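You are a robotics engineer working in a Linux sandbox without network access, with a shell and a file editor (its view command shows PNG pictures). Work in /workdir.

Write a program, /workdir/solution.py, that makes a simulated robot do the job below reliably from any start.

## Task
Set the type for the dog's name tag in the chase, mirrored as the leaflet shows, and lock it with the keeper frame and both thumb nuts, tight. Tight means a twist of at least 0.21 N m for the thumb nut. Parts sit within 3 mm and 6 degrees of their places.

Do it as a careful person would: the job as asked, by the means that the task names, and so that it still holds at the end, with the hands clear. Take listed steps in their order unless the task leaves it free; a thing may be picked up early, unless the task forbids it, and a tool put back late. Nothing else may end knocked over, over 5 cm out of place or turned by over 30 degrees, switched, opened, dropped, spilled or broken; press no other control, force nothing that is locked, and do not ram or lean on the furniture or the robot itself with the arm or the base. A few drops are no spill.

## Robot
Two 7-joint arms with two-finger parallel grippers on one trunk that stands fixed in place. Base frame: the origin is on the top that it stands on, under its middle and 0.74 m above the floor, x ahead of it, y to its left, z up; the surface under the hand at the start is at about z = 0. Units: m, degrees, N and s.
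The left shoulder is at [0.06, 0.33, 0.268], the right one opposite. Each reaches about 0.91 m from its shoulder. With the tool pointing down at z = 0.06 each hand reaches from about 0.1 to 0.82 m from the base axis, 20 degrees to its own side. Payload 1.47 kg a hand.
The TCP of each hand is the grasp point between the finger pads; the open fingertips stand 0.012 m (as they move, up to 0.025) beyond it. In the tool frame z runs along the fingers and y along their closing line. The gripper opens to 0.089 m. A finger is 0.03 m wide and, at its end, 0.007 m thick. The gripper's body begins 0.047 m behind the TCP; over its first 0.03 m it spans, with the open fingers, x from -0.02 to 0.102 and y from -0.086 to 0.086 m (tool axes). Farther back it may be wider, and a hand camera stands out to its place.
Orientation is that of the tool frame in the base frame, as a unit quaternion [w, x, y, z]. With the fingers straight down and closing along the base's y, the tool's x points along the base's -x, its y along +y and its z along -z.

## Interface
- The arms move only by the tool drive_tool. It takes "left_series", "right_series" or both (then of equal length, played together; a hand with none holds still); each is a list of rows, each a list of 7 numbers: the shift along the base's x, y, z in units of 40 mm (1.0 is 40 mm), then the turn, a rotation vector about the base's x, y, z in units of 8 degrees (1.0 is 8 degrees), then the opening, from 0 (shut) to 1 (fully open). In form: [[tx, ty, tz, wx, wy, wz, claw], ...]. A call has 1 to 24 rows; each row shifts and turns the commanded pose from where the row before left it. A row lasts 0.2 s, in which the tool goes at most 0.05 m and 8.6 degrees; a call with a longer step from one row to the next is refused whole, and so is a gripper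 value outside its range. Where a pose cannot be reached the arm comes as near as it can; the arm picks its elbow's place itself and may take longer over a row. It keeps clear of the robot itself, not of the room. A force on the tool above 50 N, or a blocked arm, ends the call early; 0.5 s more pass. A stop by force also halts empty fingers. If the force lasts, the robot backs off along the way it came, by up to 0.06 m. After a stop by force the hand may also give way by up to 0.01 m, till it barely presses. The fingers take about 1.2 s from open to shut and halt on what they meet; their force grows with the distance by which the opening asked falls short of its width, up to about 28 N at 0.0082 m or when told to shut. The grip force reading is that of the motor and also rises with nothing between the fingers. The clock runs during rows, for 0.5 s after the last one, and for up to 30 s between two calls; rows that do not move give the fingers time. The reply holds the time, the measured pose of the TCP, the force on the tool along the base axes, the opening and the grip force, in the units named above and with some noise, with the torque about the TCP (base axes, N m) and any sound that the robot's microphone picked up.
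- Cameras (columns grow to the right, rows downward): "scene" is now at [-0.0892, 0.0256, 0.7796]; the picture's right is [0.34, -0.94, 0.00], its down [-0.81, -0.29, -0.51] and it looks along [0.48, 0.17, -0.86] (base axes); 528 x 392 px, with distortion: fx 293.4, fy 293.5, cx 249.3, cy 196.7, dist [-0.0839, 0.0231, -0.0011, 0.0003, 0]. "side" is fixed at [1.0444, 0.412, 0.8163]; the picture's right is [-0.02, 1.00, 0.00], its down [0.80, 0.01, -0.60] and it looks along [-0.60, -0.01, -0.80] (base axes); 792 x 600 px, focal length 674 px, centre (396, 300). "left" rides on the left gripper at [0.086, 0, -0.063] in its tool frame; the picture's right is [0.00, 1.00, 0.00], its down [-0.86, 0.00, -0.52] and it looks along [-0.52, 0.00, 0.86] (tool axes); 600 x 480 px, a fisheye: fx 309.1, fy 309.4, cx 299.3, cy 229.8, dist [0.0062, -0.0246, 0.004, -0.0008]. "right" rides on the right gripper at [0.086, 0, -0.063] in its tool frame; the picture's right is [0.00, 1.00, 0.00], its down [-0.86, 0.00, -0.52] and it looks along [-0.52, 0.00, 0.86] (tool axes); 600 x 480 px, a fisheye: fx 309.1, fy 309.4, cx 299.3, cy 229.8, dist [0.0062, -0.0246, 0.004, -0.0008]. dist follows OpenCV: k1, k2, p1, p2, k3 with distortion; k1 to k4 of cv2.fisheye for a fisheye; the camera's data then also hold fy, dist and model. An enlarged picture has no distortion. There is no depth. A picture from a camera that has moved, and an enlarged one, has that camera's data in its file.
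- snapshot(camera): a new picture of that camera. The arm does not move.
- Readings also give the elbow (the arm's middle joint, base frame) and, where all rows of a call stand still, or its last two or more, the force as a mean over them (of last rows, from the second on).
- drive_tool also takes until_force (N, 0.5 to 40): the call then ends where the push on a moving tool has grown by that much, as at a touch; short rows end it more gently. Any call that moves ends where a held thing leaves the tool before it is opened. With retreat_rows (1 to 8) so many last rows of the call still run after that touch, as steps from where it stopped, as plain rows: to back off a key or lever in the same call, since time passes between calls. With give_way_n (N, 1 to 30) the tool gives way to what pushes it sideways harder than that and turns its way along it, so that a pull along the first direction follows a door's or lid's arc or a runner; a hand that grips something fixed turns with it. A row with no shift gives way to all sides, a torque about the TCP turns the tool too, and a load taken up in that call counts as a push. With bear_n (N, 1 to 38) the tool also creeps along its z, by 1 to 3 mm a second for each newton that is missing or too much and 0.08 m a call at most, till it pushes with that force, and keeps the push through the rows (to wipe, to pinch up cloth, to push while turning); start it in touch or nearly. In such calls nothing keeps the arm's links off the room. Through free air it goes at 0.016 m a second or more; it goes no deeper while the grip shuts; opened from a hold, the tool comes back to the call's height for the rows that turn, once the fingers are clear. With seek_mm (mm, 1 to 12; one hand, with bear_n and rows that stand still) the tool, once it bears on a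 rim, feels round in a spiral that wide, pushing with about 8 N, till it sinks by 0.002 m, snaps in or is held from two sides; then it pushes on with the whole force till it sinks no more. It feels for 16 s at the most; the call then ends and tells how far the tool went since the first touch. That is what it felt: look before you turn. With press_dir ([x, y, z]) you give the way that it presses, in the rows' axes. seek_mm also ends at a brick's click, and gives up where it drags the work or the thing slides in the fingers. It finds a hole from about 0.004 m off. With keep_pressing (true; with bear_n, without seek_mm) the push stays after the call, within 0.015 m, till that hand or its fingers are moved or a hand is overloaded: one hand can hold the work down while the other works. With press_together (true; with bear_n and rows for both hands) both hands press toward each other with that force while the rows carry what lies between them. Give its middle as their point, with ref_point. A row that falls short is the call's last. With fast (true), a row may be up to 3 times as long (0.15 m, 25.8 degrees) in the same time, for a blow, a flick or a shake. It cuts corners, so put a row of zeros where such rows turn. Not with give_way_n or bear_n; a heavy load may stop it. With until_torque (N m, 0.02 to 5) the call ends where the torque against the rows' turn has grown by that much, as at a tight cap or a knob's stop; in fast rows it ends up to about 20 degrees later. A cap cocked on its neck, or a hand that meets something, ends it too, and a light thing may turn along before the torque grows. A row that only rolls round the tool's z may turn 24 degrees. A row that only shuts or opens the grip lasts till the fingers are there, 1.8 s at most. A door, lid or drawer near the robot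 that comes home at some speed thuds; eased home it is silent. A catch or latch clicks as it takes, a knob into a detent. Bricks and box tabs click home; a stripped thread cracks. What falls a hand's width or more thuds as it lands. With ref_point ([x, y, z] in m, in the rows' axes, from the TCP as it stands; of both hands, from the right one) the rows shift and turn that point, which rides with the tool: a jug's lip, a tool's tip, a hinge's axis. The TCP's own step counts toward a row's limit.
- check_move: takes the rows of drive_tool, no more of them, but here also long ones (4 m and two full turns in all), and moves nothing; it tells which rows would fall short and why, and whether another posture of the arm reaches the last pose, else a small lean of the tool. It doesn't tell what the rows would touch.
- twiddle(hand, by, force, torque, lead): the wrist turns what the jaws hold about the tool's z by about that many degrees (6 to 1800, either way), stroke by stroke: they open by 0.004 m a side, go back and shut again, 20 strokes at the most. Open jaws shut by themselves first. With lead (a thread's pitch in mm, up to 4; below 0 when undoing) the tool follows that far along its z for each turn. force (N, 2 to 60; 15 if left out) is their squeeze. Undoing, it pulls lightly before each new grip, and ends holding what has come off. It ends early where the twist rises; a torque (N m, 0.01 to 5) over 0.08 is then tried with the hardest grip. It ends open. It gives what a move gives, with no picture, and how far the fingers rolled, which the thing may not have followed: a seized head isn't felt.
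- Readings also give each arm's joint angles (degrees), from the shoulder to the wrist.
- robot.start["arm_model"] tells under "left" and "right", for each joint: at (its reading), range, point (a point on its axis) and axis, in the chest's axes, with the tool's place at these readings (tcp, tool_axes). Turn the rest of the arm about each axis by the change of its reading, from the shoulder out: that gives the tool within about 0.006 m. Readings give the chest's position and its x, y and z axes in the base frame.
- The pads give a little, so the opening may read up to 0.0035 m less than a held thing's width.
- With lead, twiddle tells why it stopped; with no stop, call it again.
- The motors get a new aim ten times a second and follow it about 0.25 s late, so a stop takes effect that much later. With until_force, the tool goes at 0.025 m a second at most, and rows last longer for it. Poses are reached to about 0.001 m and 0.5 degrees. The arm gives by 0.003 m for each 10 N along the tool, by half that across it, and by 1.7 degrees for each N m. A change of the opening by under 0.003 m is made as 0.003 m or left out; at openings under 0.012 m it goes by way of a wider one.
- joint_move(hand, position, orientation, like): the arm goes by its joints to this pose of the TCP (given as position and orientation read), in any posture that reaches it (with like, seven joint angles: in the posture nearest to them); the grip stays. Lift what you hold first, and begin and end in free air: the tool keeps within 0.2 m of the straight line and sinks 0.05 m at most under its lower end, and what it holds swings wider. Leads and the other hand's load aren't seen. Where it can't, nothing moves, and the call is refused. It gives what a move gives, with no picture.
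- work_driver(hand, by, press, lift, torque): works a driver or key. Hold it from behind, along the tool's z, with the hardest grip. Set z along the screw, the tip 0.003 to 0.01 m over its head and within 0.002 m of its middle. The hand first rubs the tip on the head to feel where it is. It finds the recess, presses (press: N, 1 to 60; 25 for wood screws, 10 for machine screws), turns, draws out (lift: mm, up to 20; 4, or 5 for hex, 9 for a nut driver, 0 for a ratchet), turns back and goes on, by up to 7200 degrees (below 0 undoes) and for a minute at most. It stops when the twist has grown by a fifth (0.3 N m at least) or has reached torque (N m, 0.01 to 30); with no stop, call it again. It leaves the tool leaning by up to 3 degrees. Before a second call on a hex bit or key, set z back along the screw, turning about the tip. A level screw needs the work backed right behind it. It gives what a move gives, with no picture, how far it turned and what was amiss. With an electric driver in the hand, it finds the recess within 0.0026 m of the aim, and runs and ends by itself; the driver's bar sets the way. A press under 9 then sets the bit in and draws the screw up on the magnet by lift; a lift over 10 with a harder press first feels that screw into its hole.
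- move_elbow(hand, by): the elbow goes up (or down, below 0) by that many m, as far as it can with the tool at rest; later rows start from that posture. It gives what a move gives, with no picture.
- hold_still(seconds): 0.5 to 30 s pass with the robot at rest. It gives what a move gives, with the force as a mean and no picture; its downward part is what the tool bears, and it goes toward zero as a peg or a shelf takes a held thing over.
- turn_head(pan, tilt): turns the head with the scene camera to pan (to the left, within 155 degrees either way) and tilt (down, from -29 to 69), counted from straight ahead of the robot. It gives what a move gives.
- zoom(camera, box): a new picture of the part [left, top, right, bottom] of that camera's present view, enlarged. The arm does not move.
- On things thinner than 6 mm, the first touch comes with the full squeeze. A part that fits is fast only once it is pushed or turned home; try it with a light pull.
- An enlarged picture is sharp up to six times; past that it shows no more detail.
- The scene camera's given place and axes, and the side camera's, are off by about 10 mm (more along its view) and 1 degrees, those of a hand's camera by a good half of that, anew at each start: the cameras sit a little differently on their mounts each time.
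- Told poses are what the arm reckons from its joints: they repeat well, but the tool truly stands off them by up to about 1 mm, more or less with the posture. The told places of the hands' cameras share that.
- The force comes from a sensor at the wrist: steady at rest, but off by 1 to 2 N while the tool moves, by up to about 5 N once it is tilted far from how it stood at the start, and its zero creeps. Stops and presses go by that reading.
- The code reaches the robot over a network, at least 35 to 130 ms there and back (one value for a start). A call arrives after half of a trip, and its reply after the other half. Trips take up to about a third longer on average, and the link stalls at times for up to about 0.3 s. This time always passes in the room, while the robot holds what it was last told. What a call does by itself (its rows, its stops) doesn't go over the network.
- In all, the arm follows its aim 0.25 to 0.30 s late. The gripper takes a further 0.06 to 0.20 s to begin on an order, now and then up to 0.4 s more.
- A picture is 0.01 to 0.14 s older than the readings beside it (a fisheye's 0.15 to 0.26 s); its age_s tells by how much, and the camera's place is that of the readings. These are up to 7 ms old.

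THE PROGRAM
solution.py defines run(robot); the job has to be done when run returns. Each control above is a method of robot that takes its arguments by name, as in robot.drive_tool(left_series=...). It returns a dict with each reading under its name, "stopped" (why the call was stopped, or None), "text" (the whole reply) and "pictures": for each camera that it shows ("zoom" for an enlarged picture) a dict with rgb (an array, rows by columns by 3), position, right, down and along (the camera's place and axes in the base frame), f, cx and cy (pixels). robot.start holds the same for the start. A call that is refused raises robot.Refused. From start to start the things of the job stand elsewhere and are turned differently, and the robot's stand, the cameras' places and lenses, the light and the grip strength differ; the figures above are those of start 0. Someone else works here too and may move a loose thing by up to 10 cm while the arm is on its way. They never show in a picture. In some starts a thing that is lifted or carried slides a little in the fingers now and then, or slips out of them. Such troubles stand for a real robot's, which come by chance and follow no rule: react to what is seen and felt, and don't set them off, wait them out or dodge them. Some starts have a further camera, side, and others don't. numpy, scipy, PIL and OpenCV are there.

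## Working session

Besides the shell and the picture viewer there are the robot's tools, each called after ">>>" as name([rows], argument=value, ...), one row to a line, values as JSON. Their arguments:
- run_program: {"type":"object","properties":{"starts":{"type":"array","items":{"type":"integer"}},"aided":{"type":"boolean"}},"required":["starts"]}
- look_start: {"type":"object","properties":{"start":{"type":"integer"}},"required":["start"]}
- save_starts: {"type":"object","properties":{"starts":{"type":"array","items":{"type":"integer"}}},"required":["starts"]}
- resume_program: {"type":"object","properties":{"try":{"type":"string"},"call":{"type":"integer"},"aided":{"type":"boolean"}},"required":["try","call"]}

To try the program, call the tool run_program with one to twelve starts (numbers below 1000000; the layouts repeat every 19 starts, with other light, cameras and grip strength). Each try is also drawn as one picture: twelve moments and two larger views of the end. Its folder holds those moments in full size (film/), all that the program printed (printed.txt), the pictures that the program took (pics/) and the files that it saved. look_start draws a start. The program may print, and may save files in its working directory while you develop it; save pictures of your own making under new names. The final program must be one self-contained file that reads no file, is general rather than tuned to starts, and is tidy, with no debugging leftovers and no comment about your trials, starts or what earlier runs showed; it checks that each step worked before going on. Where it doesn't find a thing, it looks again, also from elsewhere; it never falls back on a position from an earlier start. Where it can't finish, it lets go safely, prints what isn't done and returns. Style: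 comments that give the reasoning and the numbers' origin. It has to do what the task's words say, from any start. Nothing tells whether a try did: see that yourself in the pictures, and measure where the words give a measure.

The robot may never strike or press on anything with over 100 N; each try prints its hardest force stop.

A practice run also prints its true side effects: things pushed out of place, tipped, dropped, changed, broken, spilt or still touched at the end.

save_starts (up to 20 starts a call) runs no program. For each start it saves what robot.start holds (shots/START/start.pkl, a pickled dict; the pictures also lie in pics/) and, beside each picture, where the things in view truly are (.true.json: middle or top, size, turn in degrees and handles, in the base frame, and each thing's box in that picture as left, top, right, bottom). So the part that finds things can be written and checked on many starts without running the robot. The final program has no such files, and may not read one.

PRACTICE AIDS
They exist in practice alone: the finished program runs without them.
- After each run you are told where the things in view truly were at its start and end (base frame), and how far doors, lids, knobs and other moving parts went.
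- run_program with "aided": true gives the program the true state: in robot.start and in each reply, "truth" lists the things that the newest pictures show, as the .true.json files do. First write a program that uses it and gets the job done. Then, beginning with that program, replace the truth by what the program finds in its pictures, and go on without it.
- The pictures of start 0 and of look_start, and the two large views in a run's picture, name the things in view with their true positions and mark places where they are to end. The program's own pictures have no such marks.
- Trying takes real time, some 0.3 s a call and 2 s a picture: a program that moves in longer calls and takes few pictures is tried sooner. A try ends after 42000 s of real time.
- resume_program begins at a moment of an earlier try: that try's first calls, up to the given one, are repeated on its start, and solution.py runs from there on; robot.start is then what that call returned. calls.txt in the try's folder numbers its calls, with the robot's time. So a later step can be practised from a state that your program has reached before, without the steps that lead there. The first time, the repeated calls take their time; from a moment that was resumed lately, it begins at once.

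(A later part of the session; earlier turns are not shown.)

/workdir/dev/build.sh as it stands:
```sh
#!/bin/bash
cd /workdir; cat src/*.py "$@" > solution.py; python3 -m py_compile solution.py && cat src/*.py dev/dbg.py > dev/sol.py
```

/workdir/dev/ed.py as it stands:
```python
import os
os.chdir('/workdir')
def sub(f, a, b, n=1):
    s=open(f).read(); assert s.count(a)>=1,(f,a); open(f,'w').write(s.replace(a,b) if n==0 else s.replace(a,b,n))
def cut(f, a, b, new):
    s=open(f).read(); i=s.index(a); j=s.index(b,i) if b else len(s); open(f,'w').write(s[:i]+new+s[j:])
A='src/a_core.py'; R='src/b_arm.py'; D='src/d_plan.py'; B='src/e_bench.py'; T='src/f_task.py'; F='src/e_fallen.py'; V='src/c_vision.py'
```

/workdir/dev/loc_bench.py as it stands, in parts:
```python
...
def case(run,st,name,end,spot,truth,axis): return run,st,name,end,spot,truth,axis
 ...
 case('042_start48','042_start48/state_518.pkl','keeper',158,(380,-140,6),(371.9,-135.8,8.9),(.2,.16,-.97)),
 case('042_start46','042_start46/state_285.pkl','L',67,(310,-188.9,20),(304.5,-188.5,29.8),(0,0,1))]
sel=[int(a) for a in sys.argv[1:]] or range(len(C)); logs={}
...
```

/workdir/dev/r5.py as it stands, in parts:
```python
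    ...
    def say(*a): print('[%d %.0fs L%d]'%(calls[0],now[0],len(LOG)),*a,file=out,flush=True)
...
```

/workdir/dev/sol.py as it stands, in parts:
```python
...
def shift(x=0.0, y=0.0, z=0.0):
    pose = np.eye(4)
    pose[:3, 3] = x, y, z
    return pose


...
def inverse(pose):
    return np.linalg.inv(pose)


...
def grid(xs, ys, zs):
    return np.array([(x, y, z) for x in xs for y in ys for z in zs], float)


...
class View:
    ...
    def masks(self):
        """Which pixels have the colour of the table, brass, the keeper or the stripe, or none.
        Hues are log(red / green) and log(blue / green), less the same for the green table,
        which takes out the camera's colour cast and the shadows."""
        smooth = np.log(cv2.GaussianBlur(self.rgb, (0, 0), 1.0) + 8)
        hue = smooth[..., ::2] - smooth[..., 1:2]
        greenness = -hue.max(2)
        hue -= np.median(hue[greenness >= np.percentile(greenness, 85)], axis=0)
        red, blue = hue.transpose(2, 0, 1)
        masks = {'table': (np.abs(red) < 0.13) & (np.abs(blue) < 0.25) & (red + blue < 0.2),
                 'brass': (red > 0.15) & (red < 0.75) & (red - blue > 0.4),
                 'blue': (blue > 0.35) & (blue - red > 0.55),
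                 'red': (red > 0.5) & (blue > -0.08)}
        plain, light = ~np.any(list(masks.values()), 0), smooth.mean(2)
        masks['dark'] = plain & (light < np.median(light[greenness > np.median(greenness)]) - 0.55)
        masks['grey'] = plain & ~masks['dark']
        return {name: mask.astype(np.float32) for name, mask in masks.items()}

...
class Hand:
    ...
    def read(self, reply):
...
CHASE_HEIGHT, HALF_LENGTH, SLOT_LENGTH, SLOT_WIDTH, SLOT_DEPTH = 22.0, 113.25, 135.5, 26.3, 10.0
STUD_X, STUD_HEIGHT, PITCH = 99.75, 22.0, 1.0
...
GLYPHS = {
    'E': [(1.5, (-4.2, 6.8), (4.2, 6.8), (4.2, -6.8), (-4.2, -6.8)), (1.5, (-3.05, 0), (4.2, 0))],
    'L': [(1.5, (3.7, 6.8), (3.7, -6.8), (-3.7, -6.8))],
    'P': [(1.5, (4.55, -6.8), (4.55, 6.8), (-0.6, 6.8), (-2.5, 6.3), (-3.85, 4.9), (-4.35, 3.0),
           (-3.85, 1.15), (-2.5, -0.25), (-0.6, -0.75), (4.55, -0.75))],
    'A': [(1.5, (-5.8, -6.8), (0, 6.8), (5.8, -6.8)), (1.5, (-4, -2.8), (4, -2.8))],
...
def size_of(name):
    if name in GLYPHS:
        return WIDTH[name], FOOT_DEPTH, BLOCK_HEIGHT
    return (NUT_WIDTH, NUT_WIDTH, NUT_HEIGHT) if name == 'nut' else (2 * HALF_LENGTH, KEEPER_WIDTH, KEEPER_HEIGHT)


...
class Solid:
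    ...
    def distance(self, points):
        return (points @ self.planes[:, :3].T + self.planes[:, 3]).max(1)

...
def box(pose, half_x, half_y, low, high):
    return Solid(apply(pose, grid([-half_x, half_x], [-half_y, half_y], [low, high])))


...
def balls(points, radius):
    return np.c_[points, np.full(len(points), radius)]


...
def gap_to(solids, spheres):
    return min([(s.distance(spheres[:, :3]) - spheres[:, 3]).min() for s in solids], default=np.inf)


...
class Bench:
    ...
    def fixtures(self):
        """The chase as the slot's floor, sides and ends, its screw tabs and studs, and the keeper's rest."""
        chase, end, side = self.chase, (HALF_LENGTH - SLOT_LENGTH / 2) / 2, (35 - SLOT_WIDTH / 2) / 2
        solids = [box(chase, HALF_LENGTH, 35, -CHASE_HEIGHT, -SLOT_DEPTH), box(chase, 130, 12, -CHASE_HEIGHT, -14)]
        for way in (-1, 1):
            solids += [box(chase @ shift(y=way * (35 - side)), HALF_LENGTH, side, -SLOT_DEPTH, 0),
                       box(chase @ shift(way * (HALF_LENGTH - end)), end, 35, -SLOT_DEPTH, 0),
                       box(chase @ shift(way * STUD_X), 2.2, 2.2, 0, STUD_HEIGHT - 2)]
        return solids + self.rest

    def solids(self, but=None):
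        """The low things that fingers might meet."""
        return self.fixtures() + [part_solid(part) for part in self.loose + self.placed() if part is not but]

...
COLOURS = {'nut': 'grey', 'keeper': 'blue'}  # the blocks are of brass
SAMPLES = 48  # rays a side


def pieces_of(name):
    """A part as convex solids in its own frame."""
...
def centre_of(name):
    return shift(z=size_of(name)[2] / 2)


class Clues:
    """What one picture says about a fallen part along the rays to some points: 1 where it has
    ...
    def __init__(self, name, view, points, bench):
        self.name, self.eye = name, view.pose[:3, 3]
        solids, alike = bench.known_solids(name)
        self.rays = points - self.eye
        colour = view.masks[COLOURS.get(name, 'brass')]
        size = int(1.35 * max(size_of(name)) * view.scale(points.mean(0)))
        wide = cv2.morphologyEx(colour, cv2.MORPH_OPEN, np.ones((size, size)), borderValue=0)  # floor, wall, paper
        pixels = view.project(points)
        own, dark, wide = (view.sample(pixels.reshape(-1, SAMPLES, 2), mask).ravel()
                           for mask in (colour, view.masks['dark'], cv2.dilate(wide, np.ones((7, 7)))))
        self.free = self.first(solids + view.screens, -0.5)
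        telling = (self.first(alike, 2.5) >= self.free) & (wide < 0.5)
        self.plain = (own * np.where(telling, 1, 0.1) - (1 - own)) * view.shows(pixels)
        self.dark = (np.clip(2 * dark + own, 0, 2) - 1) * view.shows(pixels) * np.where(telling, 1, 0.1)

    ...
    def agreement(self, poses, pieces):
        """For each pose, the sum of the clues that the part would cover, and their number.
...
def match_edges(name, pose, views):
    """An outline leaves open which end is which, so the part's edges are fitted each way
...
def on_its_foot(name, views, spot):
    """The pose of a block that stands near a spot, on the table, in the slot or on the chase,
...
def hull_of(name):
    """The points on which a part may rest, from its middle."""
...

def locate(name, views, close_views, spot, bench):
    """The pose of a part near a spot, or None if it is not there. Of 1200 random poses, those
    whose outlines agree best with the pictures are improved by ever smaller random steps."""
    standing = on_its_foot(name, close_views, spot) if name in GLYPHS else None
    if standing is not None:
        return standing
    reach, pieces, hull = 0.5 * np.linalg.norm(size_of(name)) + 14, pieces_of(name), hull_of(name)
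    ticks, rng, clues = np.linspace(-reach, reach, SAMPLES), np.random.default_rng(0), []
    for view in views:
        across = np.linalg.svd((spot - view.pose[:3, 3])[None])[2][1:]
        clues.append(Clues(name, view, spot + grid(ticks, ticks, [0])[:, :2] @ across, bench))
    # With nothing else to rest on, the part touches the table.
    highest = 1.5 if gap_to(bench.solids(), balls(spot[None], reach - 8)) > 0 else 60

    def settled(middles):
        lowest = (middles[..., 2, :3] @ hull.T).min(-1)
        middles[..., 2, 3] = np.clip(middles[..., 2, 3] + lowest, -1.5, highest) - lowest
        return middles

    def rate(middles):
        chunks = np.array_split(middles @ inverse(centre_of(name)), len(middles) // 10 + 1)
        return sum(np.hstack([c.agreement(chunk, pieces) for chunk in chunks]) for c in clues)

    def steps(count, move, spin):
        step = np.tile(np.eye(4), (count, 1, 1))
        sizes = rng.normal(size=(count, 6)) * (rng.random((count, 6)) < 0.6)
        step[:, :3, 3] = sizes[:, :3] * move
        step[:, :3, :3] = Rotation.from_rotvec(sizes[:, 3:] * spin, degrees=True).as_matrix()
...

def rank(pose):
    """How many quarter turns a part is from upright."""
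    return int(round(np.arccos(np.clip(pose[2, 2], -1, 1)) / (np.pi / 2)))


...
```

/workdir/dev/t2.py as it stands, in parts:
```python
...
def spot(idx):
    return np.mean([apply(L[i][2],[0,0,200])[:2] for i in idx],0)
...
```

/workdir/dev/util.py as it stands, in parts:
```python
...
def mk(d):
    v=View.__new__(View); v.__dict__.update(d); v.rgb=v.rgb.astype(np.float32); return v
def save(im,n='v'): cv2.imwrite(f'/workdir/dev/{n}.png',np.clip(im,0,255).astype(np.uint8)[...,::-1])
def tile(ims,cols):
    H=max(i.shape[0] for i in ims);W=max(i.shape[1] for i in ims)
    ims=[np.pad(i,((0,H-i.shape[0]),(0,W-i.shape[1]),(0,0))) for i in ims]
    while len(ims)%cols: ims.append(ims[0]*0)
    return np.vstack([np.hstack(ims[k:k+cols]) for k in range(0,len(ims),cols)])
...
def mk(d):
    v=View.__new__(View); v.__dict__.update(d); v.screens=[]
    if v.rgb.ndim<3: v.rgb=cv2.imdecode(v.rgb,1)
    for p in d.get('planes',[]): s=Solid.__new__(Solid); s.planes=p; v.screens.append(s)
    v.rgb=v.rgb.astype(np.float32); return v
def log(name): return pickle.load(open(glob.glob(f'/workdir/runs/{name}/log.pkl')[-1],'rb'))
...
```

```bash
cd /workdir && cp -r src src_bak5 && cd dev && python3 - <<'E'
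from ed import *
sub(A,"""        \"\"\"Which pixels have the colour of the table, brass, the keeper or the stripe, or none.
        Hues are""","""        \"\"\"Which pixels have the colour of the table, brass, the keeper, the stripe or the leather tag, or none.
        Hues are""")
sub(A,"""                 'red': (red > 0.5) & (blue > -0.08)}""","""                 'red': (red > 0.5) & (blue > -0.08),
                 'leather': red > 0.55}  # it measures 0.6 to 0.9, the blocks 0.48 at most""")
sub(F,"""                           for mask in (colour, view.masks['dark'], cv2.dilate(wide, np.ones((7, 7)))))""",
"""                           for mask in (colour * (1 - view.masks['leather']), view.masks['dark'],
                                        cv2.dilate(wide, np.ones((7, 7)))))""")
sub(F,"""    def rate(middles):
        chunks = np.array_split(middles @ inverse(centre_of(name)), len(middles) // 10 + 1)
        return sum(np.hstack([c.agreement(chunk, pieces) for chunk in chunks]) for c in clues)
""","""    def rate(middles):
        \"\"\"What is hidden counts for nothing, so poses would gain by sinking into the chase.\"\"\"
        chunks = np.array_split(middles @ inverse(centre_of(name)), len(middles) // 10 + 1)
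        value, count = sum(np.hstack([c.agreement(chunk, pieces) for chunk in chunks]) for c in clues)
        points = (body @ middles[:, :3, :3].transpose(0, 2, 1) + middles[:, None, :3, 3]).reshape(-1, 3)
        sunk = np.max([np.zeros(len(points)), *(-2 - solid.distance(points) for solid in firm)], 0)
        return value - 40 * sunk.reshape(len(middles), -1).max(1), count
""")
sub(F,"""    highest = 1.5 if""","""    body = np.vstack([hull, hull * [1, 1, 0.33], hull * [1, 1, -0.33], hull * [0, 0, 1]])
    firm = [solid for solid in bench.fixtures() if solid.distance(spot[None])[0] < 2 * reach]
    highest = 1.5 if""")
sub(B,"""            solids += [box(chase @ shift(y=way * (35 - side)), HALF_LENGTH, side, -SLOT_DEPTH, 0),
                       box(chase @ shift(way * (HALF_LENGTH - end)), end, 35, -SLOT_DEPTH, 0),""",
"""            solids += [box(chase @ shift(y=way * (35 - side)), HALF_LENGTH, side, -CHASE_HEIGHT, 0),
                       box(chase @ shift(way * (HALF_LENGTH - end)), end, 35, -CHASE_HEIGHT, 0),""")
s=open('dev/loc_bench.py').read()
s=s.replace("(304.5,-188.5,29.8),(0,0,1))]","""(307.3,-191,29.8),(0,0,1))]
C+=[case('045_start63','045_start63/state_226.pkl','bone',e,(280.95,-164.69,20),(287,-165,32.7),(.28,.27,.92)) for e in (40,49,58,67)]
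C+=[case('045_start57','045_start57/state_353.pkl','paw',e,s,None,None) for e,s in ((105,(799,326,6)),(120,(825,353,6)),(135,(812.5,338,6)))]""")
open('dev/loc_bench.py','w').write(s)
E
cd .. && dev/build.sh dev/dbg.py dev/r5.py; cat dev/dbg.py; grep -n "suspect\|votes" runs/045_start63/say.txt | cut -c1-200| head -30; nproc; cd dev; (for k in 21 22 23 24 25 26 27; do python3 loc_bench.py $k > /tmp/lb$k.txt 2>&1 & done; wait; cat /tmp/lb2[1-7].txt | grep -v ways)
```

```text
# ---- development helpers (never in the final file)
import pickle, time
np.set_printoptions(suppress=True, precision=2, linewidth=200)
LOG = []
def keep(n, v, extra=None):
    d = {k: x for k, x in v.__dict__.items() if k not in ('masks', 'screens')}
    d['rgb'] = cv2.imencode('.jpg', v.rgb.astype(np.uint8), [cv2.IMWRITE_JPEG_QUALITY, 96, cv2.IMWRITE_JPEG_SAMPLING_FACTOR, cv2.IMWRITE_JPEG_SAMPLING_FACTOR_444])[1]
    d['planes'] = [s.planes for s in v.screens]
    LOG.append((n, d, extra))
def dump():
    pickle.dump(LOG, open('log.pkl', 'wb'))
def P(T):
    return '(%.1f %.1f %.1f %.1f)' % (*T[:3, 3], yaw_of(T))
def say(*a): print(*a)
def snap(job): pass
11:[146 111s L10]   votes [304.97 -20.56  13.  ] 0.8875446033318107
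14:[158 128s L16]   suspect [304.97 -20.56  13.  ] [304.89 -19.95  12.73] [ 0.68  0.74 -0.03] [304.48 -20.24  11.15] [ 0.68  0.73 -0.01] 1011 0.89 0.71
16:[158 128s L16]   suspect [304.97 -20.56  13.  ] [305.19 -19.6   11.64] [ 0.68  0.73 -0.05] [304.48 -20.25  11.15] [ 0.68  0.73 -0.01] 1011 0.89 0.71
18:[158 128s L16]   suspect [304.97 -20.56  13.  ] [305.41 -19.81  11.87] [ 0.68  0.73 -0.05] [304.48 -20.25  11.15] [ 0.68  0.73 -0.01] 1010 0.89 0.71
25:[181 200s L19]   votes [ 235.16 -274.26   13.  ] 0.870683681912382
28:[193 215s L25]   suspect [ 235.16 -274.26   13.  ] [ 232.67 -271.87   11.43] [-0.71  0.7  -0.01] [ 233.2  -272.44   10.85] [-0.71  0.7  -0.01] 936 0.85 0.7
30:[193 215s L25]   suspect [ 235.16 -274.26   13.  ] [ 232.55 -271.3    11.79] [-0.71  0.7   0.02] [ 233.21 -272.44   10.85] [-0.71  0.7  -0.01] 936 0.85 0.7
32:[193 215s L25]   suspect [ 235.16 -274.26   13.  ] [ 232.56 -272.07   11.18] [-0.71  0.7  -0.04] [ 233.21 -272.44   10.85] [-0.71  0.7  -0.01] 936 0.85 0.7
47:[238 316s L34]   votes [ 280.95 -164.69   20.  ] 0.5757067963062132
50:[252 338s L40]   suspect [ 280.95 -164.69   20.  ] [ 288.17 -162.1    20.64] [0.51 0.66 0.56] [ 286.29 -163.74   20.39] [0.51 0.68 0.53] 668 0.67 0.33
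52:[252 338s L40]   suspect [ 280.95 -164.69   20.  ] [ 287.94 -162.04   20.46] [0.54 0.66 0.53] [ 286.13 -164.12   20.85] [0.5  0.7  0.51] 631 0.61 0.33
54:[252 338s L40]   suspect [ 280.95 -164.69   20.  ] [ 288.37 -161.99   22.6 ] [0.54 0.64 0.55] [ 288.61 -162.84   27.52] [-0.58 -0.61 -0.55] 342 0.27 0.36
55:[252 338s L40]   votes [483.06  33.2    6.  ] -6.704747039277704e-06
56:[541 499s L43]   votes [ 283.16 -166.32   20.  ] 0.7723047724861898
59:[554 519s L49]   suspect [ 283.16 -166.32   20.  ] [ 287.8  -161.86   20.62] [0.51 0.66 0.55] [ 286.06 -164.7    21.34] [0.52 0.69 0.49] 611 0.58 0.34
61:[554 519s L49]   suspect [ 283.16 -166.32   20.  ] [ 287.68 -161.89   20.68] [0.5  0.67 0.55] [ 286.19 -164.57   21.69] [0.52 0.68 0.52] 629 0.59 0.35
63:[554 519s L49]   suspect [ 283.16 -166.32   20.  ] [ 287.82 -161.82   20.82] [0.51 0.66 0.55] [ 286.15 -161.45   20.49] [0.52 0.69 0.5 ] 737 0.67 0.32
64:[554 519s L49]   votes [  55.79 -330.53    6.  ] -1.7557387031972607e-05
65:[564 556s L52]   votes [ 283.16 -166.32   20.  ] 0.5437557856186553
68:[577 576s L58]   suspect [ 283.16 -166.32   20.  ] [ 286.51 -162.15   20.15] [0.48 0.66 0.57] [ 285.87 -164.68   21.62] [0.52 0.7  0.49] 612 0.57 0.33
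70:[577 576s L58]   suspect [ 283.16 -166.32   20.  ] [ 288.29 -161.58   21.79] [0.5  0.66 0.56] [ 285.54 -163.69   21.46] [0.53 0.67 0.52] 648 0.62 0.33
72:[577 576s L58]   suspect [ 283.16 -166.32   20.  ] [ 288.28 -161.26   20.85] [0.58 0.63 0.52] [ 288.65 -162.07   25.79] [-0.61 -0.61 -0.51] 327 0.25 0.29
73:[577 576s L58]   votes [620. -40.   6.] -6.704747039277704e-06
74:[587 613s L61]   votes [ 283.16 -162.11   27.  ] 0.7755720717389512
77:[600 633s L67]   suspect [ 283.16 -162.11   27.  ] [ 288.68 -161.59   21.61] [0.51 0.65 0.56] [ 289.27 -159.58   22.53] [0.45 0.5  0.74] 583 0.59 0.34
79:[600 633s L67]   suspect [ 283.16 -162.11   27.  ] [ 288.43 -161.75   21.78] [0.52 0.66 0.55] [ 289.04 -162.17   26.7 ] [-0.56 -0.61 -0.55] 293 0.24 0.34
81:[600 633s L67]   suspect [ 283.16 -162.11   27.  ] [ 288.64 -162.33   21.06] [0.56 0.6  0.57] [ 287.12 -162.69   23.  ] [-0.52 -0.63 -0.58] 331 0.29 0.3
82:[600 633s L67]   votes [291.58 195.79   6.  ] 0.21324250584088758
85:[614 670s L73]   suspect [291.58 195.79   6.  ] [273.72 215.88  22.87] [ 0.64 -0.68 -0.36] [273.14 216.64  22.57] [ 0.64 -0.69 -0.34] 439 0.39 0.27
87:[614 670s L73]   suspect [291.58 195.79   6.  ] [274.15 215.55  22.04] [ 0.67 -0.66 -0.35] [275.16 216.3   22.63] [-0.74  0.63  0.25] 289 0.24 0.3
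2
  on its foot 0.65 False
  suspect [ 280.95 -164.69   20.  ] [ 287.29 -164.15   29.05] [0.65 0.67 0.36] [ 288.52 -163.01   30.82] [-0.62 -0.64 -0.46] 250 0.19 0.36
  suspect [ 280.95 -164.69   20.  ] [ 288.03 -163.72   28.81] [0.65 0.67 0.35] [ 289.46 -162.     29.98] [-0.58 -0.6  -0.55] 261 0.2 0.42
  suspect [ 280.95 -164.69   20.  ] [ 288.99 -161.54   24.92] [0.48 0.56 0.67] [ 288.76 -162.76   27.83] [-0.57 -0.6  -0.56] 276 0.21 0.37
21 bone none MISS 67
  on its foot 0.65 False
  suspect [ 280.95 -164.69   20.  ] [ 288.1  -162.44   29.66] [0.66 0.62 0.43] [ 289.31 -161.78   30.56] [-0.58 -0.59 -0.57] 273 0.21 0.36
  suspect [ 280.95 -164.69   20.  ] [ 289.16 -161.51   25.04] [0.51 0.58 0.64] [ 288.33 -162.66   27.91] [-0.59 -0.6  -0.55] 292 0.23 0.38
  suspect [ 280.95 -164.69   20.  ] [ 287.41 -163.43   23.27] [0.58 0.66 0.47] [ 288.52 -162.86   26.66] [-0.61 -0.61 -0.5 ] 270 0.21 0.34
22 bone none MISS 67
  on its foot 0.65 False
  suspect [ 280.95 -164.69   20.  ] [ 287.02 -163.76   32.58] [0.33 0.33 0.89] [ 286.8  -165.     32.78] [0.28 0.28 0.92] 698 0.8 0.75
  suspect [ 280.95 -164.69   20.  ] [ 286.79 -164.35   32.44] [0.33 0.29 0.9 ] [ 286.8  -165.     32.77] [0.28 0.28 0.92] 698 0.8 0.75
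  suspect [ 280.95 -164.69   20.  ] [ 287.48 -163.12   23.4 ] [0.63 0.63 0.47] [ 287.91 -162.88   26.83] [-0.61 -0.63 -0.49] 271 0.21 0.34
23 bone (array([-0.2 ,  0.  ,  0.07]), 1) 65
  on its foot 0.65 False
  suspect [ 280.95 -164.69   20.  ] [ 288.68 -162.97   30.26] [0.61 0.63 0.47] [ 289.18 -161.94   31.03] [-0.57 -0.6  -0.57] 225 0.17 0.43
  suspect [ 280.95 -164.69   20.  ] [ 287.81 -162.68   30.64] [0.59 0.66 0.45] [ 289.19 -161.65   31.1 ] [-0.55 -0.61 -0.57] 221 0.17 0.4
  suspect [ 280.95 -164.69   20.  ] [ 287.67 -163.7    28.74] [0.66 0.67 0.35] [ 288.43 -162.96   27.64] [-0.58 -0.61 -0.54] 250 0.2 0.36
24 bone none MISS 67
  on its foot 0.65 False
  suspect [799. 326.   6.] [810.89 331.37  10.49] [ 0.85  0.53 -0.06] [811.37 330.16   9.45] [-0.88 -0.46  0.09] -408 -0.44 0.3
  suspect [799. 326.   6.] [811.11 332.49  10.82] [ 0.84  0.54 -0.06] [811.95 333.17   7.95] [ 0.84  0.52 -0.14] -271 -0.28 0.3
  suspect [799. 326.   6.] [812.21 331.89  10.68] [ 0.88  0.46 -0.07] [811.99 331.5   10.4 ] [-0.91 -0.42 -0.  ] -419 -0.43 0.3
25 paw none OK 68
  on its foot 0.65 False
  suspect [825. 353.   6.] [825.1  349.78  11.06] [ 0.86  0.5  -0.07] [825.65 350.41   8.42] [ 0.87  0.49 -0.07] -293 -0.29 0.3
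  suspect [825. 353.   6.] [826.4  350.43  10.67] [ 0.86  0.5  -0.07] [826.04 350.92  10.95] [ 0.87  0.47 -0.11] -285 -0.28 0.29
  suspect [825. 353.   6.] [826.46 350.56  10.8 ] [ 0.87  0.5  -0.05] [826.26 350.34  10.12] [ 0.83  0.55 -0.07] -298 -0.29 0.32
26 paw none OK 67
  on its foot 0.65 False
  suspect [812.5 338.    6. ] [810.97 331.34  10.64] [ 0.86  0.51 -0.07] [811.42 331.5   10.17] [ 0.85  0.53 -0.03] -302 -0.28 0.29
  suspect [812.5 338.    6. ] [810.51 331.03  11.07] [ 0.87  0.49 -0.08] [810.58 330.92   9.2 ] [-0.88 -0.45  0.15] -398 -0.42 0.3
  suspect [812.5 338.    6. ] [809.67 331.63  11.24] [ 0.86  0.49 -0.11] [810.9  332.14   9.24] [ 0.82  0.56 -0.1 ] -291 -0.28 0.32
27 paw none OK 67
```

```bash
cd /workdir/dev && python3 - <<'E'
from ed import *
cut(F,"def locate(","def rank(",'''class Outline:
    """How well poses of a part's middle near a spot agree with some pictures."""

    def __init__(self, name, views, spot, bench):
        self.name, self.spot, self.pieces, self.hull = name, spot, pieces_of(name), hull_of(name)
        self.reach = 0.5 * np.linalg.norm(size_of(name)) + 14
        ticks, self.clues = np.linspace(-self.reach, self.reach, SAMPLES), []
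        for view in views:
            across = np.linalg.svd((spot - view.pose[:3, 3])[None])[2][1:]
            self.clues.append(Clues(name, view, spot + grid(ticks, ticks, [0])[:, :2] @ across, bench))
        self.firm = [solid for solid in bench.fixtures() if solid.distance(spot[None])[0] < 2 * self.reach]
        # With nothing else to rest on, the part touches the table.
        self.highest = 1.5 if gap_to(bench.solids(), balls(spot[None], self.reach - 8)) > 0 else 60

    def settled(self, middles):
        lowest = (middles[..., 2, :3] @ self.hull.T).min(-1)
        middles[..., 2, 3] = np.clip(middles[..., 2, 3] + lowest, -1.5, self.highest) - lowest
        return middles

    def rate(self, middles):
        """For each pose the sum of its clues, less a fine for sinking into the chase by over 2 mm,
        where it would be hidden, and their number."""
        chunks = np.array_split(middles @ inverse(centre_of(self.name)), len(middles) // 10 + 1)
        value, count = sum(np.hstack([c.agreement(chunk, self.pieces) for chunk in chunks]) for c in self.clues)
        body = np.vstack([self.hull * scale for scale in ([1, 1, 1], [1, 1, 0.33], [0, 0, 1])])
        points = (body @ middles[:, :3, :3].transpose(0, 2, 1) + middles[:, None, :3, 3]).reshape(-1, 3)
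        sunk = np.max([np.zeros(len(points)), *(-2 - solid.distance(points) for solid in self.firm)], 0)
        return value - 40 * sunk.reshape(len(middles), -1).max(1), count

    def best_poses(self):
        """Of 2000 random poses, the best for each of 26 ways that the part may point are
        improved by ever smaller random steps, and thinned out to three."""
        middles = shift(*self.spot) @ random_steps(2000, self.reach / 6, 0)
        middles[:, :3, :3] = Rotation.random(2000, random_state=RANDOM).as_matrix()
        middles = self.settled(middles)[np.argsort(-self.rate(middles)[0])]
        ways = np.round(middles[:, :3, 2] / np.abs(middles[:, :3, 2]).max(1, keepdims=True))
        middles = middles[np.unique(ways + 0, axis=0, return_index=True)[1]]
        for keep, size in ((26, 1), (26, 1), (22, 0.8), (18, 0.6), (14, 0.5), (12, 0.4), (8, 0.3), (6, 0.3), (6, 0.2),
                           (4, 0.2), (4, 0.15), (4, 0.1), (3, 0.1), (3, 0.06)):
            steps = random_steps(keep * 40, self.reach / 7 * size, 12 * size).reshape(keep, 40, 4, 4)
            trials = self.settled(middles[:keep, None] @ steps)
            trials[:, 0] = middles[:keep]
            values = self.rate(trials.reshape(-1, 4, 4))[0].reshape(keep, 40)
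            middles = trials[np.arange(keep), values.argmax(1)][np.argsort(-values.max(1))]
        return middles


def random_steps(count, move, spin):
    """Small poses, each along some of the six axes."""
    steps = np.tile(np.eye(4), (count, 1, 1))
    sizes = RANDOM.normal(size=(count, 6)) * (RANDOM.random((count, 6)) < 0.6)
    steps[:, :3, 3] = sizes[:, :3] * move
    steps[:, :3, :3] = Rotation.from_rotvec(sizes[:, 3:] * spin, degrees=True).as_matrix()
    return steps


def locate(name, views, close_views, spot, bench):
    """The pose of a part near a spot, or None if it is not there."""
    standing = on_its_foot(name, close_views, spot) if name in GLYPHS else None
    if standing is not None:
        return standing
    outline, fits = Outline(name, views, spot, bench), []
    for middle in outline.best_poses():
        pose, share = match_edges(name, middle @ inverse(centre_of(name)), close_views)
        (value,), (count,) = outline.rate((pose @ centre_of(name))[None])
        say('  suspect', spot, middle[:3, 3], middle[:3, 2], (pose @ centre_of(name))[:3, 3], pose[:3, 2], round(value), round(value / max(count, 200), 2), round(share, 2))
        # Right poses score 0.45 to 0.95 by the outline; by the edges 0.5 or more, the keeper's 0.9.
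        score = value / max(count, 200)
        if score > 0.3 and share > 0.65 or score > 0.45 and share > 0.4 and name != 'keeper':
            fits.append((score + share, pose))
    return max(fits, key=lambda fit: fit[0])[1] if fits else None


''')
sub(F,"SAMPLES = 48  # rays a side\n","SAMPLES = 48  # rays a side\nRANDOM = np.random.default_rng(0)  # for the search among poses\n")
E
cd .. && dev/build.sh dev/dbg.py dev/r5.py; cd dev; export OMP_NUM_THREADS=1; (python3 loc_bench.py 21 22 21 22 21 22 > /tmp/lb1.txt 2>&1 & python3 loc_bench.py 23 24 23 24 23 24 > /tmp/lb2.txt 2>&1; wait; cat /tmp/lb[12].txt | grep -v "ways\|foot")
```

```text
  suspect [ 280.95 -164.69   20.  ] [ 287.72 -163.49   32.15] [0.32 0.34 0.89] [ 287.04 -164.95   32.72] [0.28 0.27 0.92] 692 0.8 0.77
  suspect [ 280.95 -164.69   20.  ] [ 287.52 -163.83   31.68] [0.34 0.34 0.88] [ 287.04 -164.95   32.72] [0.28 0.27 0.92] 692 0.8 0.77
  suspect [ 280.95 -164.69   20.  ] [ 287.76 -163.41   29.29] [0.66 0.66 0.36] [ 289.43 -162.03   30.19] [-0.58 -0.6  -0.55] 261 0.2 0.39
21 bone (array([0.04, 0.05, 0.02]), 0) 20
  suspect [ 280.95 -164.69   20.  ] [ 289.53 -161.76   24.32] [0.54 0.54 0.65] [ 288.43 -162.57   28.03] [-0.58 -0.6  -0.56] 288 0.22 0.38
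  suspect [ 280.95 -164.69   20.  ] [ 287.42 -163.49   29.59] [0.64 0.68 0.37] [ 288.29 -163.05   30.46] [-0.61 -0.64 -0.46] 289 0.22 0.38
  suspect [ 280.95 -164.69   20.  ] [ 287.4  -163.02   28.99] [0.64 0.67 0.36] [ 289.36 -161.79   30.36] [-0.58 -0.59 -0.56] 273 0.21 0.37
22 bone none MISS 20
  suspect [ 280.95 -164.69   20.  ] [ 287.59 -163.2    29.26] [0.64 0.67 0.38] [ 288.56 -163.29   32.9 ] [0.65 0.63 0.44] 583 0.44 0.4
  suspect [ 280.95 -164.69   20.  ] [ 287.37 -163.89   28.85] [0.65 0.69 0.33] [ 288.54 -163.02   30.85] [-0.62 -0.64 -0.46] 249 0.19 0.37
  suspect [ 280.95 -164.69   20.  ] [ 287.67 -162.65   30.53] [0.59 0.65 0.47] [ 289.48 -161.95   30.15] [-0.58 -0.6  -0.56] 263 0.2 0.41
21 bone none MISS 21
  suspect [ 280.95 -164.69   20.  ] [ 288.34 -161.24   24.44] [0.5  0.6  0.62] [ 288.58 -162.71   28.29] [-0.57 -0.61 -0.56] 302 0.23 0.33
  suspect [ 280.95 -164.69   20.  ] [ 286.57 -162.83   23.4 ] [0.55 0.7  0.46] [ 286.01 -162.36   22.99] [0.53 0.61 0.59] 593 0.53 0.34
  suspect [ 280.95 -164.69   20.  ] [ 287.85 -161.99   20.84] [0.55 0.66 0.51] [ 284.34 -163.98   23.56] [0.67 0.66 0.35] 507 0.42 0.28
22 bone none MISS 20
  suspect [ 280.95 -164.69   20.  ] [ 289.53 -160.95   24.31] [0.51 0.6  0.62] [ 288.58 -162.87   27.71] [-0.58 -0.6  -0.55] 277 0.22 0.38
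  suspect [ 280.95 -164.69   20.  ] [ 289.13 -161.38   24.34] [0.51 0.58 0.63] [ 288.65 -162.76   27.78] [-0.57 -0.6  -0.56] 274 0.21 0.38
  suspect [ 280.95 -164.69   20.  ] [ 289.4  -162.15   30.14] [0.61 0.61 0.5 ] [ 289.48 -161.96   30.16] [-0.58 -0.6  -0.56] 262 0.2 0.41
21 bone none MISS 20
  suspect [ 280.95 -164.69   20.  ] [ 287.95 -161.57   23.6 ] [0.48 0.65 0.59] [ 287.3  -162.88   25.82] [-0.51 -0.68 -0.53] 215 0.17 0.31
  suspect [ 280.95 -164.69   20.  ] [ 287.6  -163.4    30.06] [0.62 0.68 0.4 ] [ 288.48 -162.75   31.8 ] [-0.61 -0.62 -0.49] 258 0.19 0.36
  suspect [ 280.95 -164.69   20.  ] [ 287.38 -162.91   23.31] [0.55 0.69 0.47] [ 287.08 -161.75   23.25] [0.52 0.59 0.62] 606 0.55 0.31
22 bone none MISS 21
  suspect [ 280.95 -164.69   20.  ] [ 287.02 -163.88   32.36] [0.34 0.35 0.87] [ 286.8  -165.     32.77] [0.28 0.28 0.92] 697 0.8 0.76
  suspect [ 280.95 -164.69   20.  ] [ 289.   -161.2    24.27] [0.51 0.57 0.65] [ 288.22 -162.61   28.31] [-0.58 -0.6  -0.56] 296 0.23 0.36
  suspect [ 280.95 -164.69   20.  ] [ 287.25 -163.45   29.07] [0.67 0.66 0.33] [ 288.13 -162.74   30.41] [-0.62 -0.63 -0.47] 292 0.22 0.34
23 bone (array([-0.2 ,  0.  ,  0.07]), 1) 20
  suspect [ 280.95 -164.69   20.  ] [ 289.35 -160.99   24.46] [0.51 0.58 0.63] [ 288.3  -162.94   28.09] [-0.58 -0.6  -0.55] 257 0.2 0.36
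  suspect [ 280.95 -164.69   20.  ] [ 287.99 -162.41   30.52] [0.58 0.66 0.48] [ 289.19 -161.99   31.  ] [-0.57 -0.59 -0.57] 225 0.17 0.44
  suspect [ 280.95 -164.69   20.  ] [ 287.23 -163.5    30.01] [0.65 0.66 0.36] [ 288.58 -161.62   30.42] [-0.61 -0.6  -0.53] 177 0.14 0.36
24 bone none MISS 19
  suspect [ 280.95 -164.69   20.  ] [ 287.54 -162.54   23.28] [0.61 0.61 0.5 ] [ 288.07 -162.72   28.07] [-0.59 -0.6  -0.54] 300 0.23 0.38
  suspect [ 280.95 -164.69   20.  ] [ 287.26 -162.92   23.48] [0.57 0.67 0.48] [ 289.75 -162.6    28.5 ] [-0.51 -0.62 -0.6 ] 159 0.13 0.36
  suspect [ 280.95 -164.69   20.  ] [ 287.65 -162.46   29.46] [0.62 0.66 0.43] [ 289.12 -161.61   30.62] [-0.57 -0.59 -0.57] 270 0.2 0.41
23 bone none MISS 20
  suspect [ 280.95 -164.69   20.  ] [ 289.91 -160.93   24.46] [0.56 0.56 0.61] [ 288.28 -162.94   28.08] [-0.58 -0.61 -0.55] 254 0.2 0.36
  suspect [ 280.95 -164.69   20.  ] [ 287.86 -163.72   29.75] [0.64 0.68 0.36] [ 288.71 -162.62   31.7 ] [-0.6  -0.62 -0.51] 201 0.15 0.36
  suspect [ 280.95 -164.69   20.  ] [ 286.33 -161.96   18.9 ] [0.6  0.61 0.52] [ 285.71 -164.79   21.34] [0.53 0.7  0.49] 429 0.41 0.32
24 bone none MISS 20
  suspect [ 280.95 -164.69   20.  ] [ 288.75 -160.89   24.31] [0.49 0.58 0.65] [ 288.34 -162.61   28.41] [-0.57 -0.61 -0.55] 306 0.23 0.33
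  suspect [ 280.95 -164.69   20.  ] [ 288.48 -161.42   24.34] [0.48 0.6  0.64] [ 288.25 -162.48   28.24] [-0.58 -0.6  -0.55] 298 0.23 0.37
  suspect [ 280.95 -164.69   20.  ] [ 288.31 -162.78   29.81] [0.62 0.64 0.46] [ 289.03 -161.56   30.52] [-0.57 -0.6  -0.56] 273 0.21 0.4
23 bone none MISS 20
  suspect [ 280.95 -164.69   20.  ] [ 288.59 -161.34   24.37] [0.47 0.6  0.64] [ 288.33 -162.99   28.14] [-0.57 -0.61 -0.55] 256 0.2 0.35
  suspect [ 280.95 -164.69   20.  ] [ 288.68 -161.21   24.49] [0.48 0.63 0.6 ] [ 288.34 -162.91   27.76] [-0.58 -0.61 -0.54] 252 0.2 0.35
  suspect [ 280.95 -164.69   20.  ] [ 287.59 -163.24   29.94] [0.62 0.67 0.42] [ 289.18 -161.81   31.04] [-0.56 -0.6  -0.57] 222 0.17 0.42
24 bone none MISS 21
```

```bash
cd /workdir/dev && python3 - <<'E'
from ed import *
cut(F,"    def rate(self, middles):","def random_steps(",'''    def agreement(self, middles):
        chunks = np.array_split(middles @ inverse(centre_of(self.name)), len(middles) // 10 + 1)
        return sum(np.hstack([c.agreement(chunk, self.pieces) for chunk in chunks]) for c in self.clues)

    def rate(self, middles):
        """Clues against a pose count double, as the polished chase mirrors a part's colour.
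        Sinking into the chase by over 2 mm, where a pose would be hidden, is fined."""
        value, count = self.agreement(middles)
        body = np.vstack([self.hull * scale for scale in ([1, 1, 1], [1, 1, 0.33], [0, 0, 1])])
        points = (body @ middles[:, :3, :3].transpose(0, 2, 1) + middles[:, None, :3, 3]).reshape(-1, 3)
        sunk = np.max([np.zeros(len(points)), *(-2 - solid.distance(points) for solid in self.firm)], 0)
        return value - (count - value) / 2 - 40 * sunk.reshape(len(middles), -1).max(1)

    def best_poses(self):
        """Of 2000 random poses, the best for each of 26 ways that the part may point are
        improved by ever smaller random steps, and thinned out to four unlike ones."""
        middles = shift(*self.spot) @ random_steps(2000, self.reach / 6, 0)
        middles[:, :3, :3] = Rotation.random(2000, random_state=RANDOM).as_matrix()
        middles = self.settled(middles)[np.argsort(-self.rate(middles))]
        ways = np.round(middles[:, :3, 2] / np.abs(middles[:, :3, 2]).max(1, keepdims=True))
        middles = middles[np.unique(ways + 0, axis=0, return_index=True)[1]]
        for keep, size in ((26, 1), (26, 1), (22, 0.8), (18, 0.6), (14, 0.5), (12, 0.4), (8, 0.3), (6, 0.3), (6, 0.2),
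                           (5, 0.2), (5, 0.15), (4, 0.1), (4, 0.1), (4, 0.06)):
            repeats = [any(self.alike(middle, other) for other in middles[:i]) for i, middle in enumerate(middles)]
            middles = middles[np.argsort(repeats, kind='stable')[:keep]]
            steps = random_steps(40 * keep, self.reach / 7 * size, 12 * size).reshape(keep, 40, 4, 4)
            trials = self.settled(middles[:, None] @ steps)
            trials[:, 0] = middles
            values = self.rate(trials.reshape(-1, 4, 4)).reshape(keep, 40)
            middles = trials[np.arange(keep), values.argmax(1)][np.argsort(-values.max(1))]
        return middles

    @staticmethod
    def alike(a, b):
        return np.linalg.norm((a - b)[:3, 3]) < 3 and abs(a[:3, 2] @ b[:3, 2]) > np.cos(np.radians(10))


''')
sub(F,"outline.rate((pose","outline.agreement((pose")
E
cd .. && dev/build.sh dev/dbg.py dev/r5.py; cd dev; export OMP_NUM_THREADS=1; (python3 loc_bench.py 21 22 21 22 21 22 > /tmp/lb1.txt 2>&1 & python3 loc_bench.py 23 24 23 24 23 24 > /tmp/lb2.txt 2>&1; wait; cat /tmp/lb[12].txt | grep -v "ways\|foot\|suspect"; grep suspect /tmp/lb1.txt | head -8)
```

```text
21 bone (array([0.05, 0.05, 0.02]), 0) 23
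22 bone (array([-0.04, -0.04, -0.2 ]), 1) 24
21 bone (array([0.04, 0.06, 0.02]), 0) 22
22 bone (array([-0.04, -0.04, -0.21]), 1) 23
21 bone (array([0.05, 0.05, 0.02]), 0) 23
22 bone (array([-0.04, -0.04, -0.2 ]), 1) 20
23 bone (array([-0.21, -0.  ,  0.07]), 1) 22
24 bone (array([-0.03,  0.14,  0.21]), 0) 24
23 bone (array([-0.21, -0.  ,  0.07]), 1) 22
24 bone (array([ 0.13,  0.35, -0.21]), 0) 24
23 bone (array([-0.2 ,  0.  ,  0.07]), 1) 24
24 bone (array([-0.03,  0.13,  0.2 ]), 0) 21
  suspect [ 280.95 -164.69   20.  ] [ 287.4  -163.7    32.16] [0.31 0.33 0.89] [ 287.04 -164.94   32.72] [0.28 0.27 0.92] 692 0.8 0.77
  suspect [ 280.95 -164.69   20.  ] [ 285.93 -165.51   26.09] [0.35 0.36 0.87] [ 287.05 -164.95   32.72] [0.27 0.27 0.92] 692 0.8 0.77
  suspect [ 280.95 -164.69   20.  ] [ 288.53 -161.01   24.11] [0.48 0.59 0.65] [ 288.94 -161.01   25.8 ] [0.5  0.55 0.68] 704 0.62 0.33
  suspect [ 280.95 -164.69   20.  ] [ 285.52 -166.44   16.66] [ 0.02 -0.01 -1.  ] [ 286.84 -164.76   14.81] [ 0.11  0.11 -0.99] 586 0.68 0.42
  suspect [ 280.95 -164.69   20.  ] [ 286.04 -164.49   27.39] [0.44 0.25 0.86] [ 286.96 -165.04   32.5 ] [0.28 0.28 0.92] 707 0.81 0.76
  suspect [ 280.95 -164.69   20.  ] [ 284.33 -166.26   16.4 ] [-0.   -0.01 -1.  ] [ 284.62 -167.23   12.17] [-0.04 -0.05 -1.  ] 580 0.71 0.48
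  suspect [ 280.95 -164.69   20.  ] [ 282.99 -166.19   13.34] [-0.5  -0.84 -0.2 ] [ 281.32 -166.5    16.76] [0.55 0.83 0.08] 463 0.47 0.31
  suspect [ 280.95 -164.69   20.  ] [ 283.81 -161.98   11.74] [-0.29  0.95 -0.09] [ 280.29 -163.95   10.5 ] [ 0.41 -0.9   0.12] 361 0.52 0.23
```

```bash
cd /workdir/dev && python3 - <<'E'
from ed import *
cut(F,"    def rate(self, middles):","    def best_poses(",'''    def sunk(self, middles):
        """How far each pose sticks in the chase, beyond 2 mm for errors."""
        body = np.vstack([self.hull * scale for scale in ([1, 1, 1], [1, 1, 0.33], [0, 0, 1])])
        points = (body @ middles[:, :3, :3].transpose(0, 2, 1) + middles[:, None, :3, 3]).reshape(-1, 3)
        depths = np.max([np.zeros(len(points)), *(-2 - solid.distance(points) for solid in self.firm)], 0)
        return depths.reshape(len(middles), -1).max(1)

    def rate(self, middles):
        """Clues against a pose count double, as the polished chase mirrors a part's colour.
        Without a fine, poses would gain by hiding in the chase."""
        value, count = self.agreement(middles)
        return value - (count - value) / 2 - 40 * self.sunk(middles)

''')
cut(F,"        (value,), (count,) = outline.agreement","    return max(fits",'''        middles = (pose @ centre_of(name))[None]
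        (value,), (count,) = outline.agreement(middles)
        # Right poses score 0.45 to 0.95 by the outline; by the edges 0.5 or more, the keeper's 0.9.
        score = value / max(count, 200) - 0.1 * outline.sunk(middles)[0]
        say('  suspect', spot, middle[:3, 3], middle[:3, 2], middles[0, :3, 3], pose[:3, 2], round(value), round(score, 2), round(share, 2))
        if score > 0.3 and share > 0.65 or score > 0.45 and share > 0.4 and name != 'keeper':
            fits.append((score + share, pose))
''')
cut(B,"        solids = [box(chase, HALF_LENGTH, 35, -CHASE","        return solids + self.rest",'''        low = -2 * CHASE_HEIGHT  # under the table's top
        solids = [box(chase, HALF_LENGTH, 35, low, -SLOT_DEPTH), box(chase, 130, 12, low, -14)]
        for way in (-1, 1):
            solids += [box(chase @ shift(y=way * (35 - side)), HALF_LENGTH, side, low, 0),
                       box(chase @ shift(way * (HALF_LENGTH - end)), end, 35, low, 0),
                       box(chase @ shift(way * STUD_X), 2.2, 2.2, 0, STUD_HEIGHT - 2)]
''')
E
cd .. && dev/build.sh dev/dbg.py dev/r5.py; cd dev; export OMP_NUM_THREADS=1; (python3 loc_bench.py $(seq 0 2 27) > /tmp/lb1.txt 2>&1 & python3 loc_bench.py $(seq 1 2 27) > /tmp/lb2.txt 2>&1; wait; cat /tmp/lb[12].txt | grep -v "ways\|foot\|suspect" | sort -n)
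```

```text
0 nut (array([ 0.74, -0.27,  0.44]), 5) 35
1 nut (array([-0.4 , -0.51,  0.29]), 0) 35
2 nut none MISS 33
3 nut (array([-0.31, -0.38,  0.37]), 2) 29
4 nut (array([-0.34, -0.04,  0.61]), 0) 34
5 nut (array([-0.03, -0.03,  0.72]), 0) 38
6 nut (array([-0.02,  0.34, -1.18]), 0) 32
7 nut (array([0.4 , 0.31, 0.81]), 3) 33
8 nut (array([-0.05, -0.01,  0.22]), 0) 43
9 nut (array([-0.  ,  0.02, -0.76]), 0) 39
10 nut (array([ 0.2 , -0.15, -0.47]), 2) 39
11 nut (array([-0.03, -0.02, -0.79]), 1) 37
12 nut none OK 36
13 nut FALSE 36
14 nut none OK 33
15 A (array([-0.16, -0.66,  0.  ]), 0) 0
16 keeper (array([ 0.01, -0.01, -0.12]), 0) 10
17 keeper (array([ 1.27, -0.62,  1.53]), 178) 10
18 keeper (array([ 1.27, -0.62,  1.53]), 178) 10
19 keeper (array([-0.05, -0.  , -0.03]), 180) 10
20 L (array([ 0.04, -0.02,  0.  ]), 0) 1
21 bone (array([0.04, 0.06, 0.02]), 0) 22
22 bone (array([-0.04, -0.04, -0.21]), 1) 21
23 bone (array([-0.2 ,  0.  ,  0.07]), 1) 21
24 bone (array([-0.03,  0.14,  0.21]), 0) 22
25 paw none OK 21
26 paw none OK 25
27 paw none OK 23
```

```bash
cd /workdir/dev; grep -B9 "^2 nut\|^13 nut" /tmp/lb[12].txt | cut -d- -f2- | grep -v ways; grep -h suspect /tmp/lb[12].txt | awk '{print $(NF-2),$(NF-1),$NF}' | paste - - - - ; python3 -c "
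from util import *
L=log('040_start39')
save(tile([cv2.resize(mk(L[i][1]).rgb,(300,240)) for i in list(range(77,83))+list(range(44,50))],6))
"
```

```text
0 nut (array([ 0.74, -0.27,  0.44]), 5) 35
  suspect [325.3  40.   13. ] [313.16  42.47  15.92] [ 0.27 -0.88 -0.39] [313.79  41.72  15.89] [-0.11  0.92  0.37] 70 0.35 0.37
  suspect [325.3  40.   13. ] [316.35  42.14  14.15] [-0.52  0.78  0.34] [315.89  41.87  13.24] [ 0.66 -0.67 -0.34] 4 0.02 0.34
  suspect [325.3  40.   13. ] [320.98  40.82  15.72] [-0.72  0.69 -0.11] [320.03  44.09  16.34] [ 0.7  -0.71  0.04] 52 0.26 0.31
  suspect [325.3  40.   13. ] [346.57  37.89  14.25] [-0.77 -0.32  0.55] [346.61  37.68  12.94] [-0.81 -0.26  0.52] 51 0.26 0.12
/tmp/lb1.txt:2 nut none MISS 33
-
11 nut (array([-0.03, -0.02, -0.79]), 1) 37
  suspect [ 830. -680.   13.] [ 838.22 -698.2    16.34] [ 0.95 -0.21 -0.24] [ 839.48 -697.18   14.96] [-0.96  0.22  0.17] 138 0.69 0.32
  suspect [ 830. -680.   13.] [ 836.06 -702.1    16.4 ] [ 0.85 -0.5  -0.16] [ 838.46 -702.23   14.06] [-0.84  0.53  0.13] 134 0.67 0.37
  suspect [ 830. -680.   13.] [ 835.99 -701.88   13.29] [-0.96  0.08  0.28] [ 837.23 -702.71   11.16] [ 0.98 -0.09 -0.17] 142 0.71 0.29
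  suspect [ 830. -680.   13.] [ 844.21 -696.83   15.69] [-0.73  0.69 -0.04] [ 843.53 -696.92   13.67] [ 0.7  -0.7   0.15] 137 0.6 0.44
/tmp/lb2.txt:13 nut FALSE 36
196 0.77 0.42	197 0.73 0.58	147 0.71 0.41	154 0.69 0.36
70 0.35 0.37	4 0.02 0.34	52 0.26 0.31	51 0.26 0.12
131 0.61 0.37	160 0.63 0.62	67 0.33 0.32	37 0.19 0.33
223 0.73 0.67	129 0.56 0.5	176 0.6 0.48	115 0.39 0.45
182 0.65 0.72	11 0.04 0.34	54 0.2 0.31	-30 -0.08 0.33
653 0.91 0.6	649 0.91 0.58	645 0.92 0.54	653 0.91 0.61
10 0.05 0.27	14 0.07 0.37	17 0.09 0.39	15 0.08 0.4
251 0.73 0.35	203 0.86 0.34	77 0.13 0.34	97 0.36 0.41
475 0.83 0.91	475 0.83 0.91	475 0.83 0.91	418 0.7 0.53
634 0.9 0.94	634 0.9 0.94	355 0.55 0.54	272 0.64 0.43
707 0.81 0.76	273 0.21 0.38	457 0.54 0.4	540 0.02 0.36
651 0.75 0.77	318 0.05 0.36	481 0.33 0.54	456 0.26 0.4
-384 -0.4 0.31	-332 -0.32 0.29	-489 -0.46 0.31	-447 -0.47 0.31
184 0.69 0.59	75 0.34 0.32	116 0.35 0.35	89 0.44 0.29
171 0.74 0.62	167 0.72 0.6	134 0.67 0.35	60 0.28 0.32
174 0.7 0.61	127 0.56 0.37	74 0.37 0.31	96 0.48 0.36
198 0.8 0.58	131 0.51 0.35	200 0.8 0.56	159 0.71 0.43
699 0.91 0.79	696 0.9 0.79	698 0.91 0.79	698 0.91 0.78
254 0.78 0.59	253 0.77 0.58	196 0.62 0.43	137 0.59 0.5
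138 0.69 0.32	134 0.67 0.37	142 0.71 0.29	137 0.6 0.44
418 0.87 0.94	211 0.59 0.41	188 0.65 0.38	185 0.61 0.5
534 0.88 0.92	462 0.72 0.7	223 0.49 0.54	283 0.56 0.51
692 0.8 0.77	250 0.19 0.39	457 0.52 0.42	506 -0.04 0.39
698 0.8 0.75	355 0.14 0.35	460 0.57 0.42	452 0.63 0.34
-307 -0.3 0.3	-316 -0.31 0.32	-406 -0.37 0.33	-499 -0.51 0.29
-285 -0.28 0.31	-337 -0.31 0.32	-351 -0.33 0.32	-424 -0.41 0.28
```

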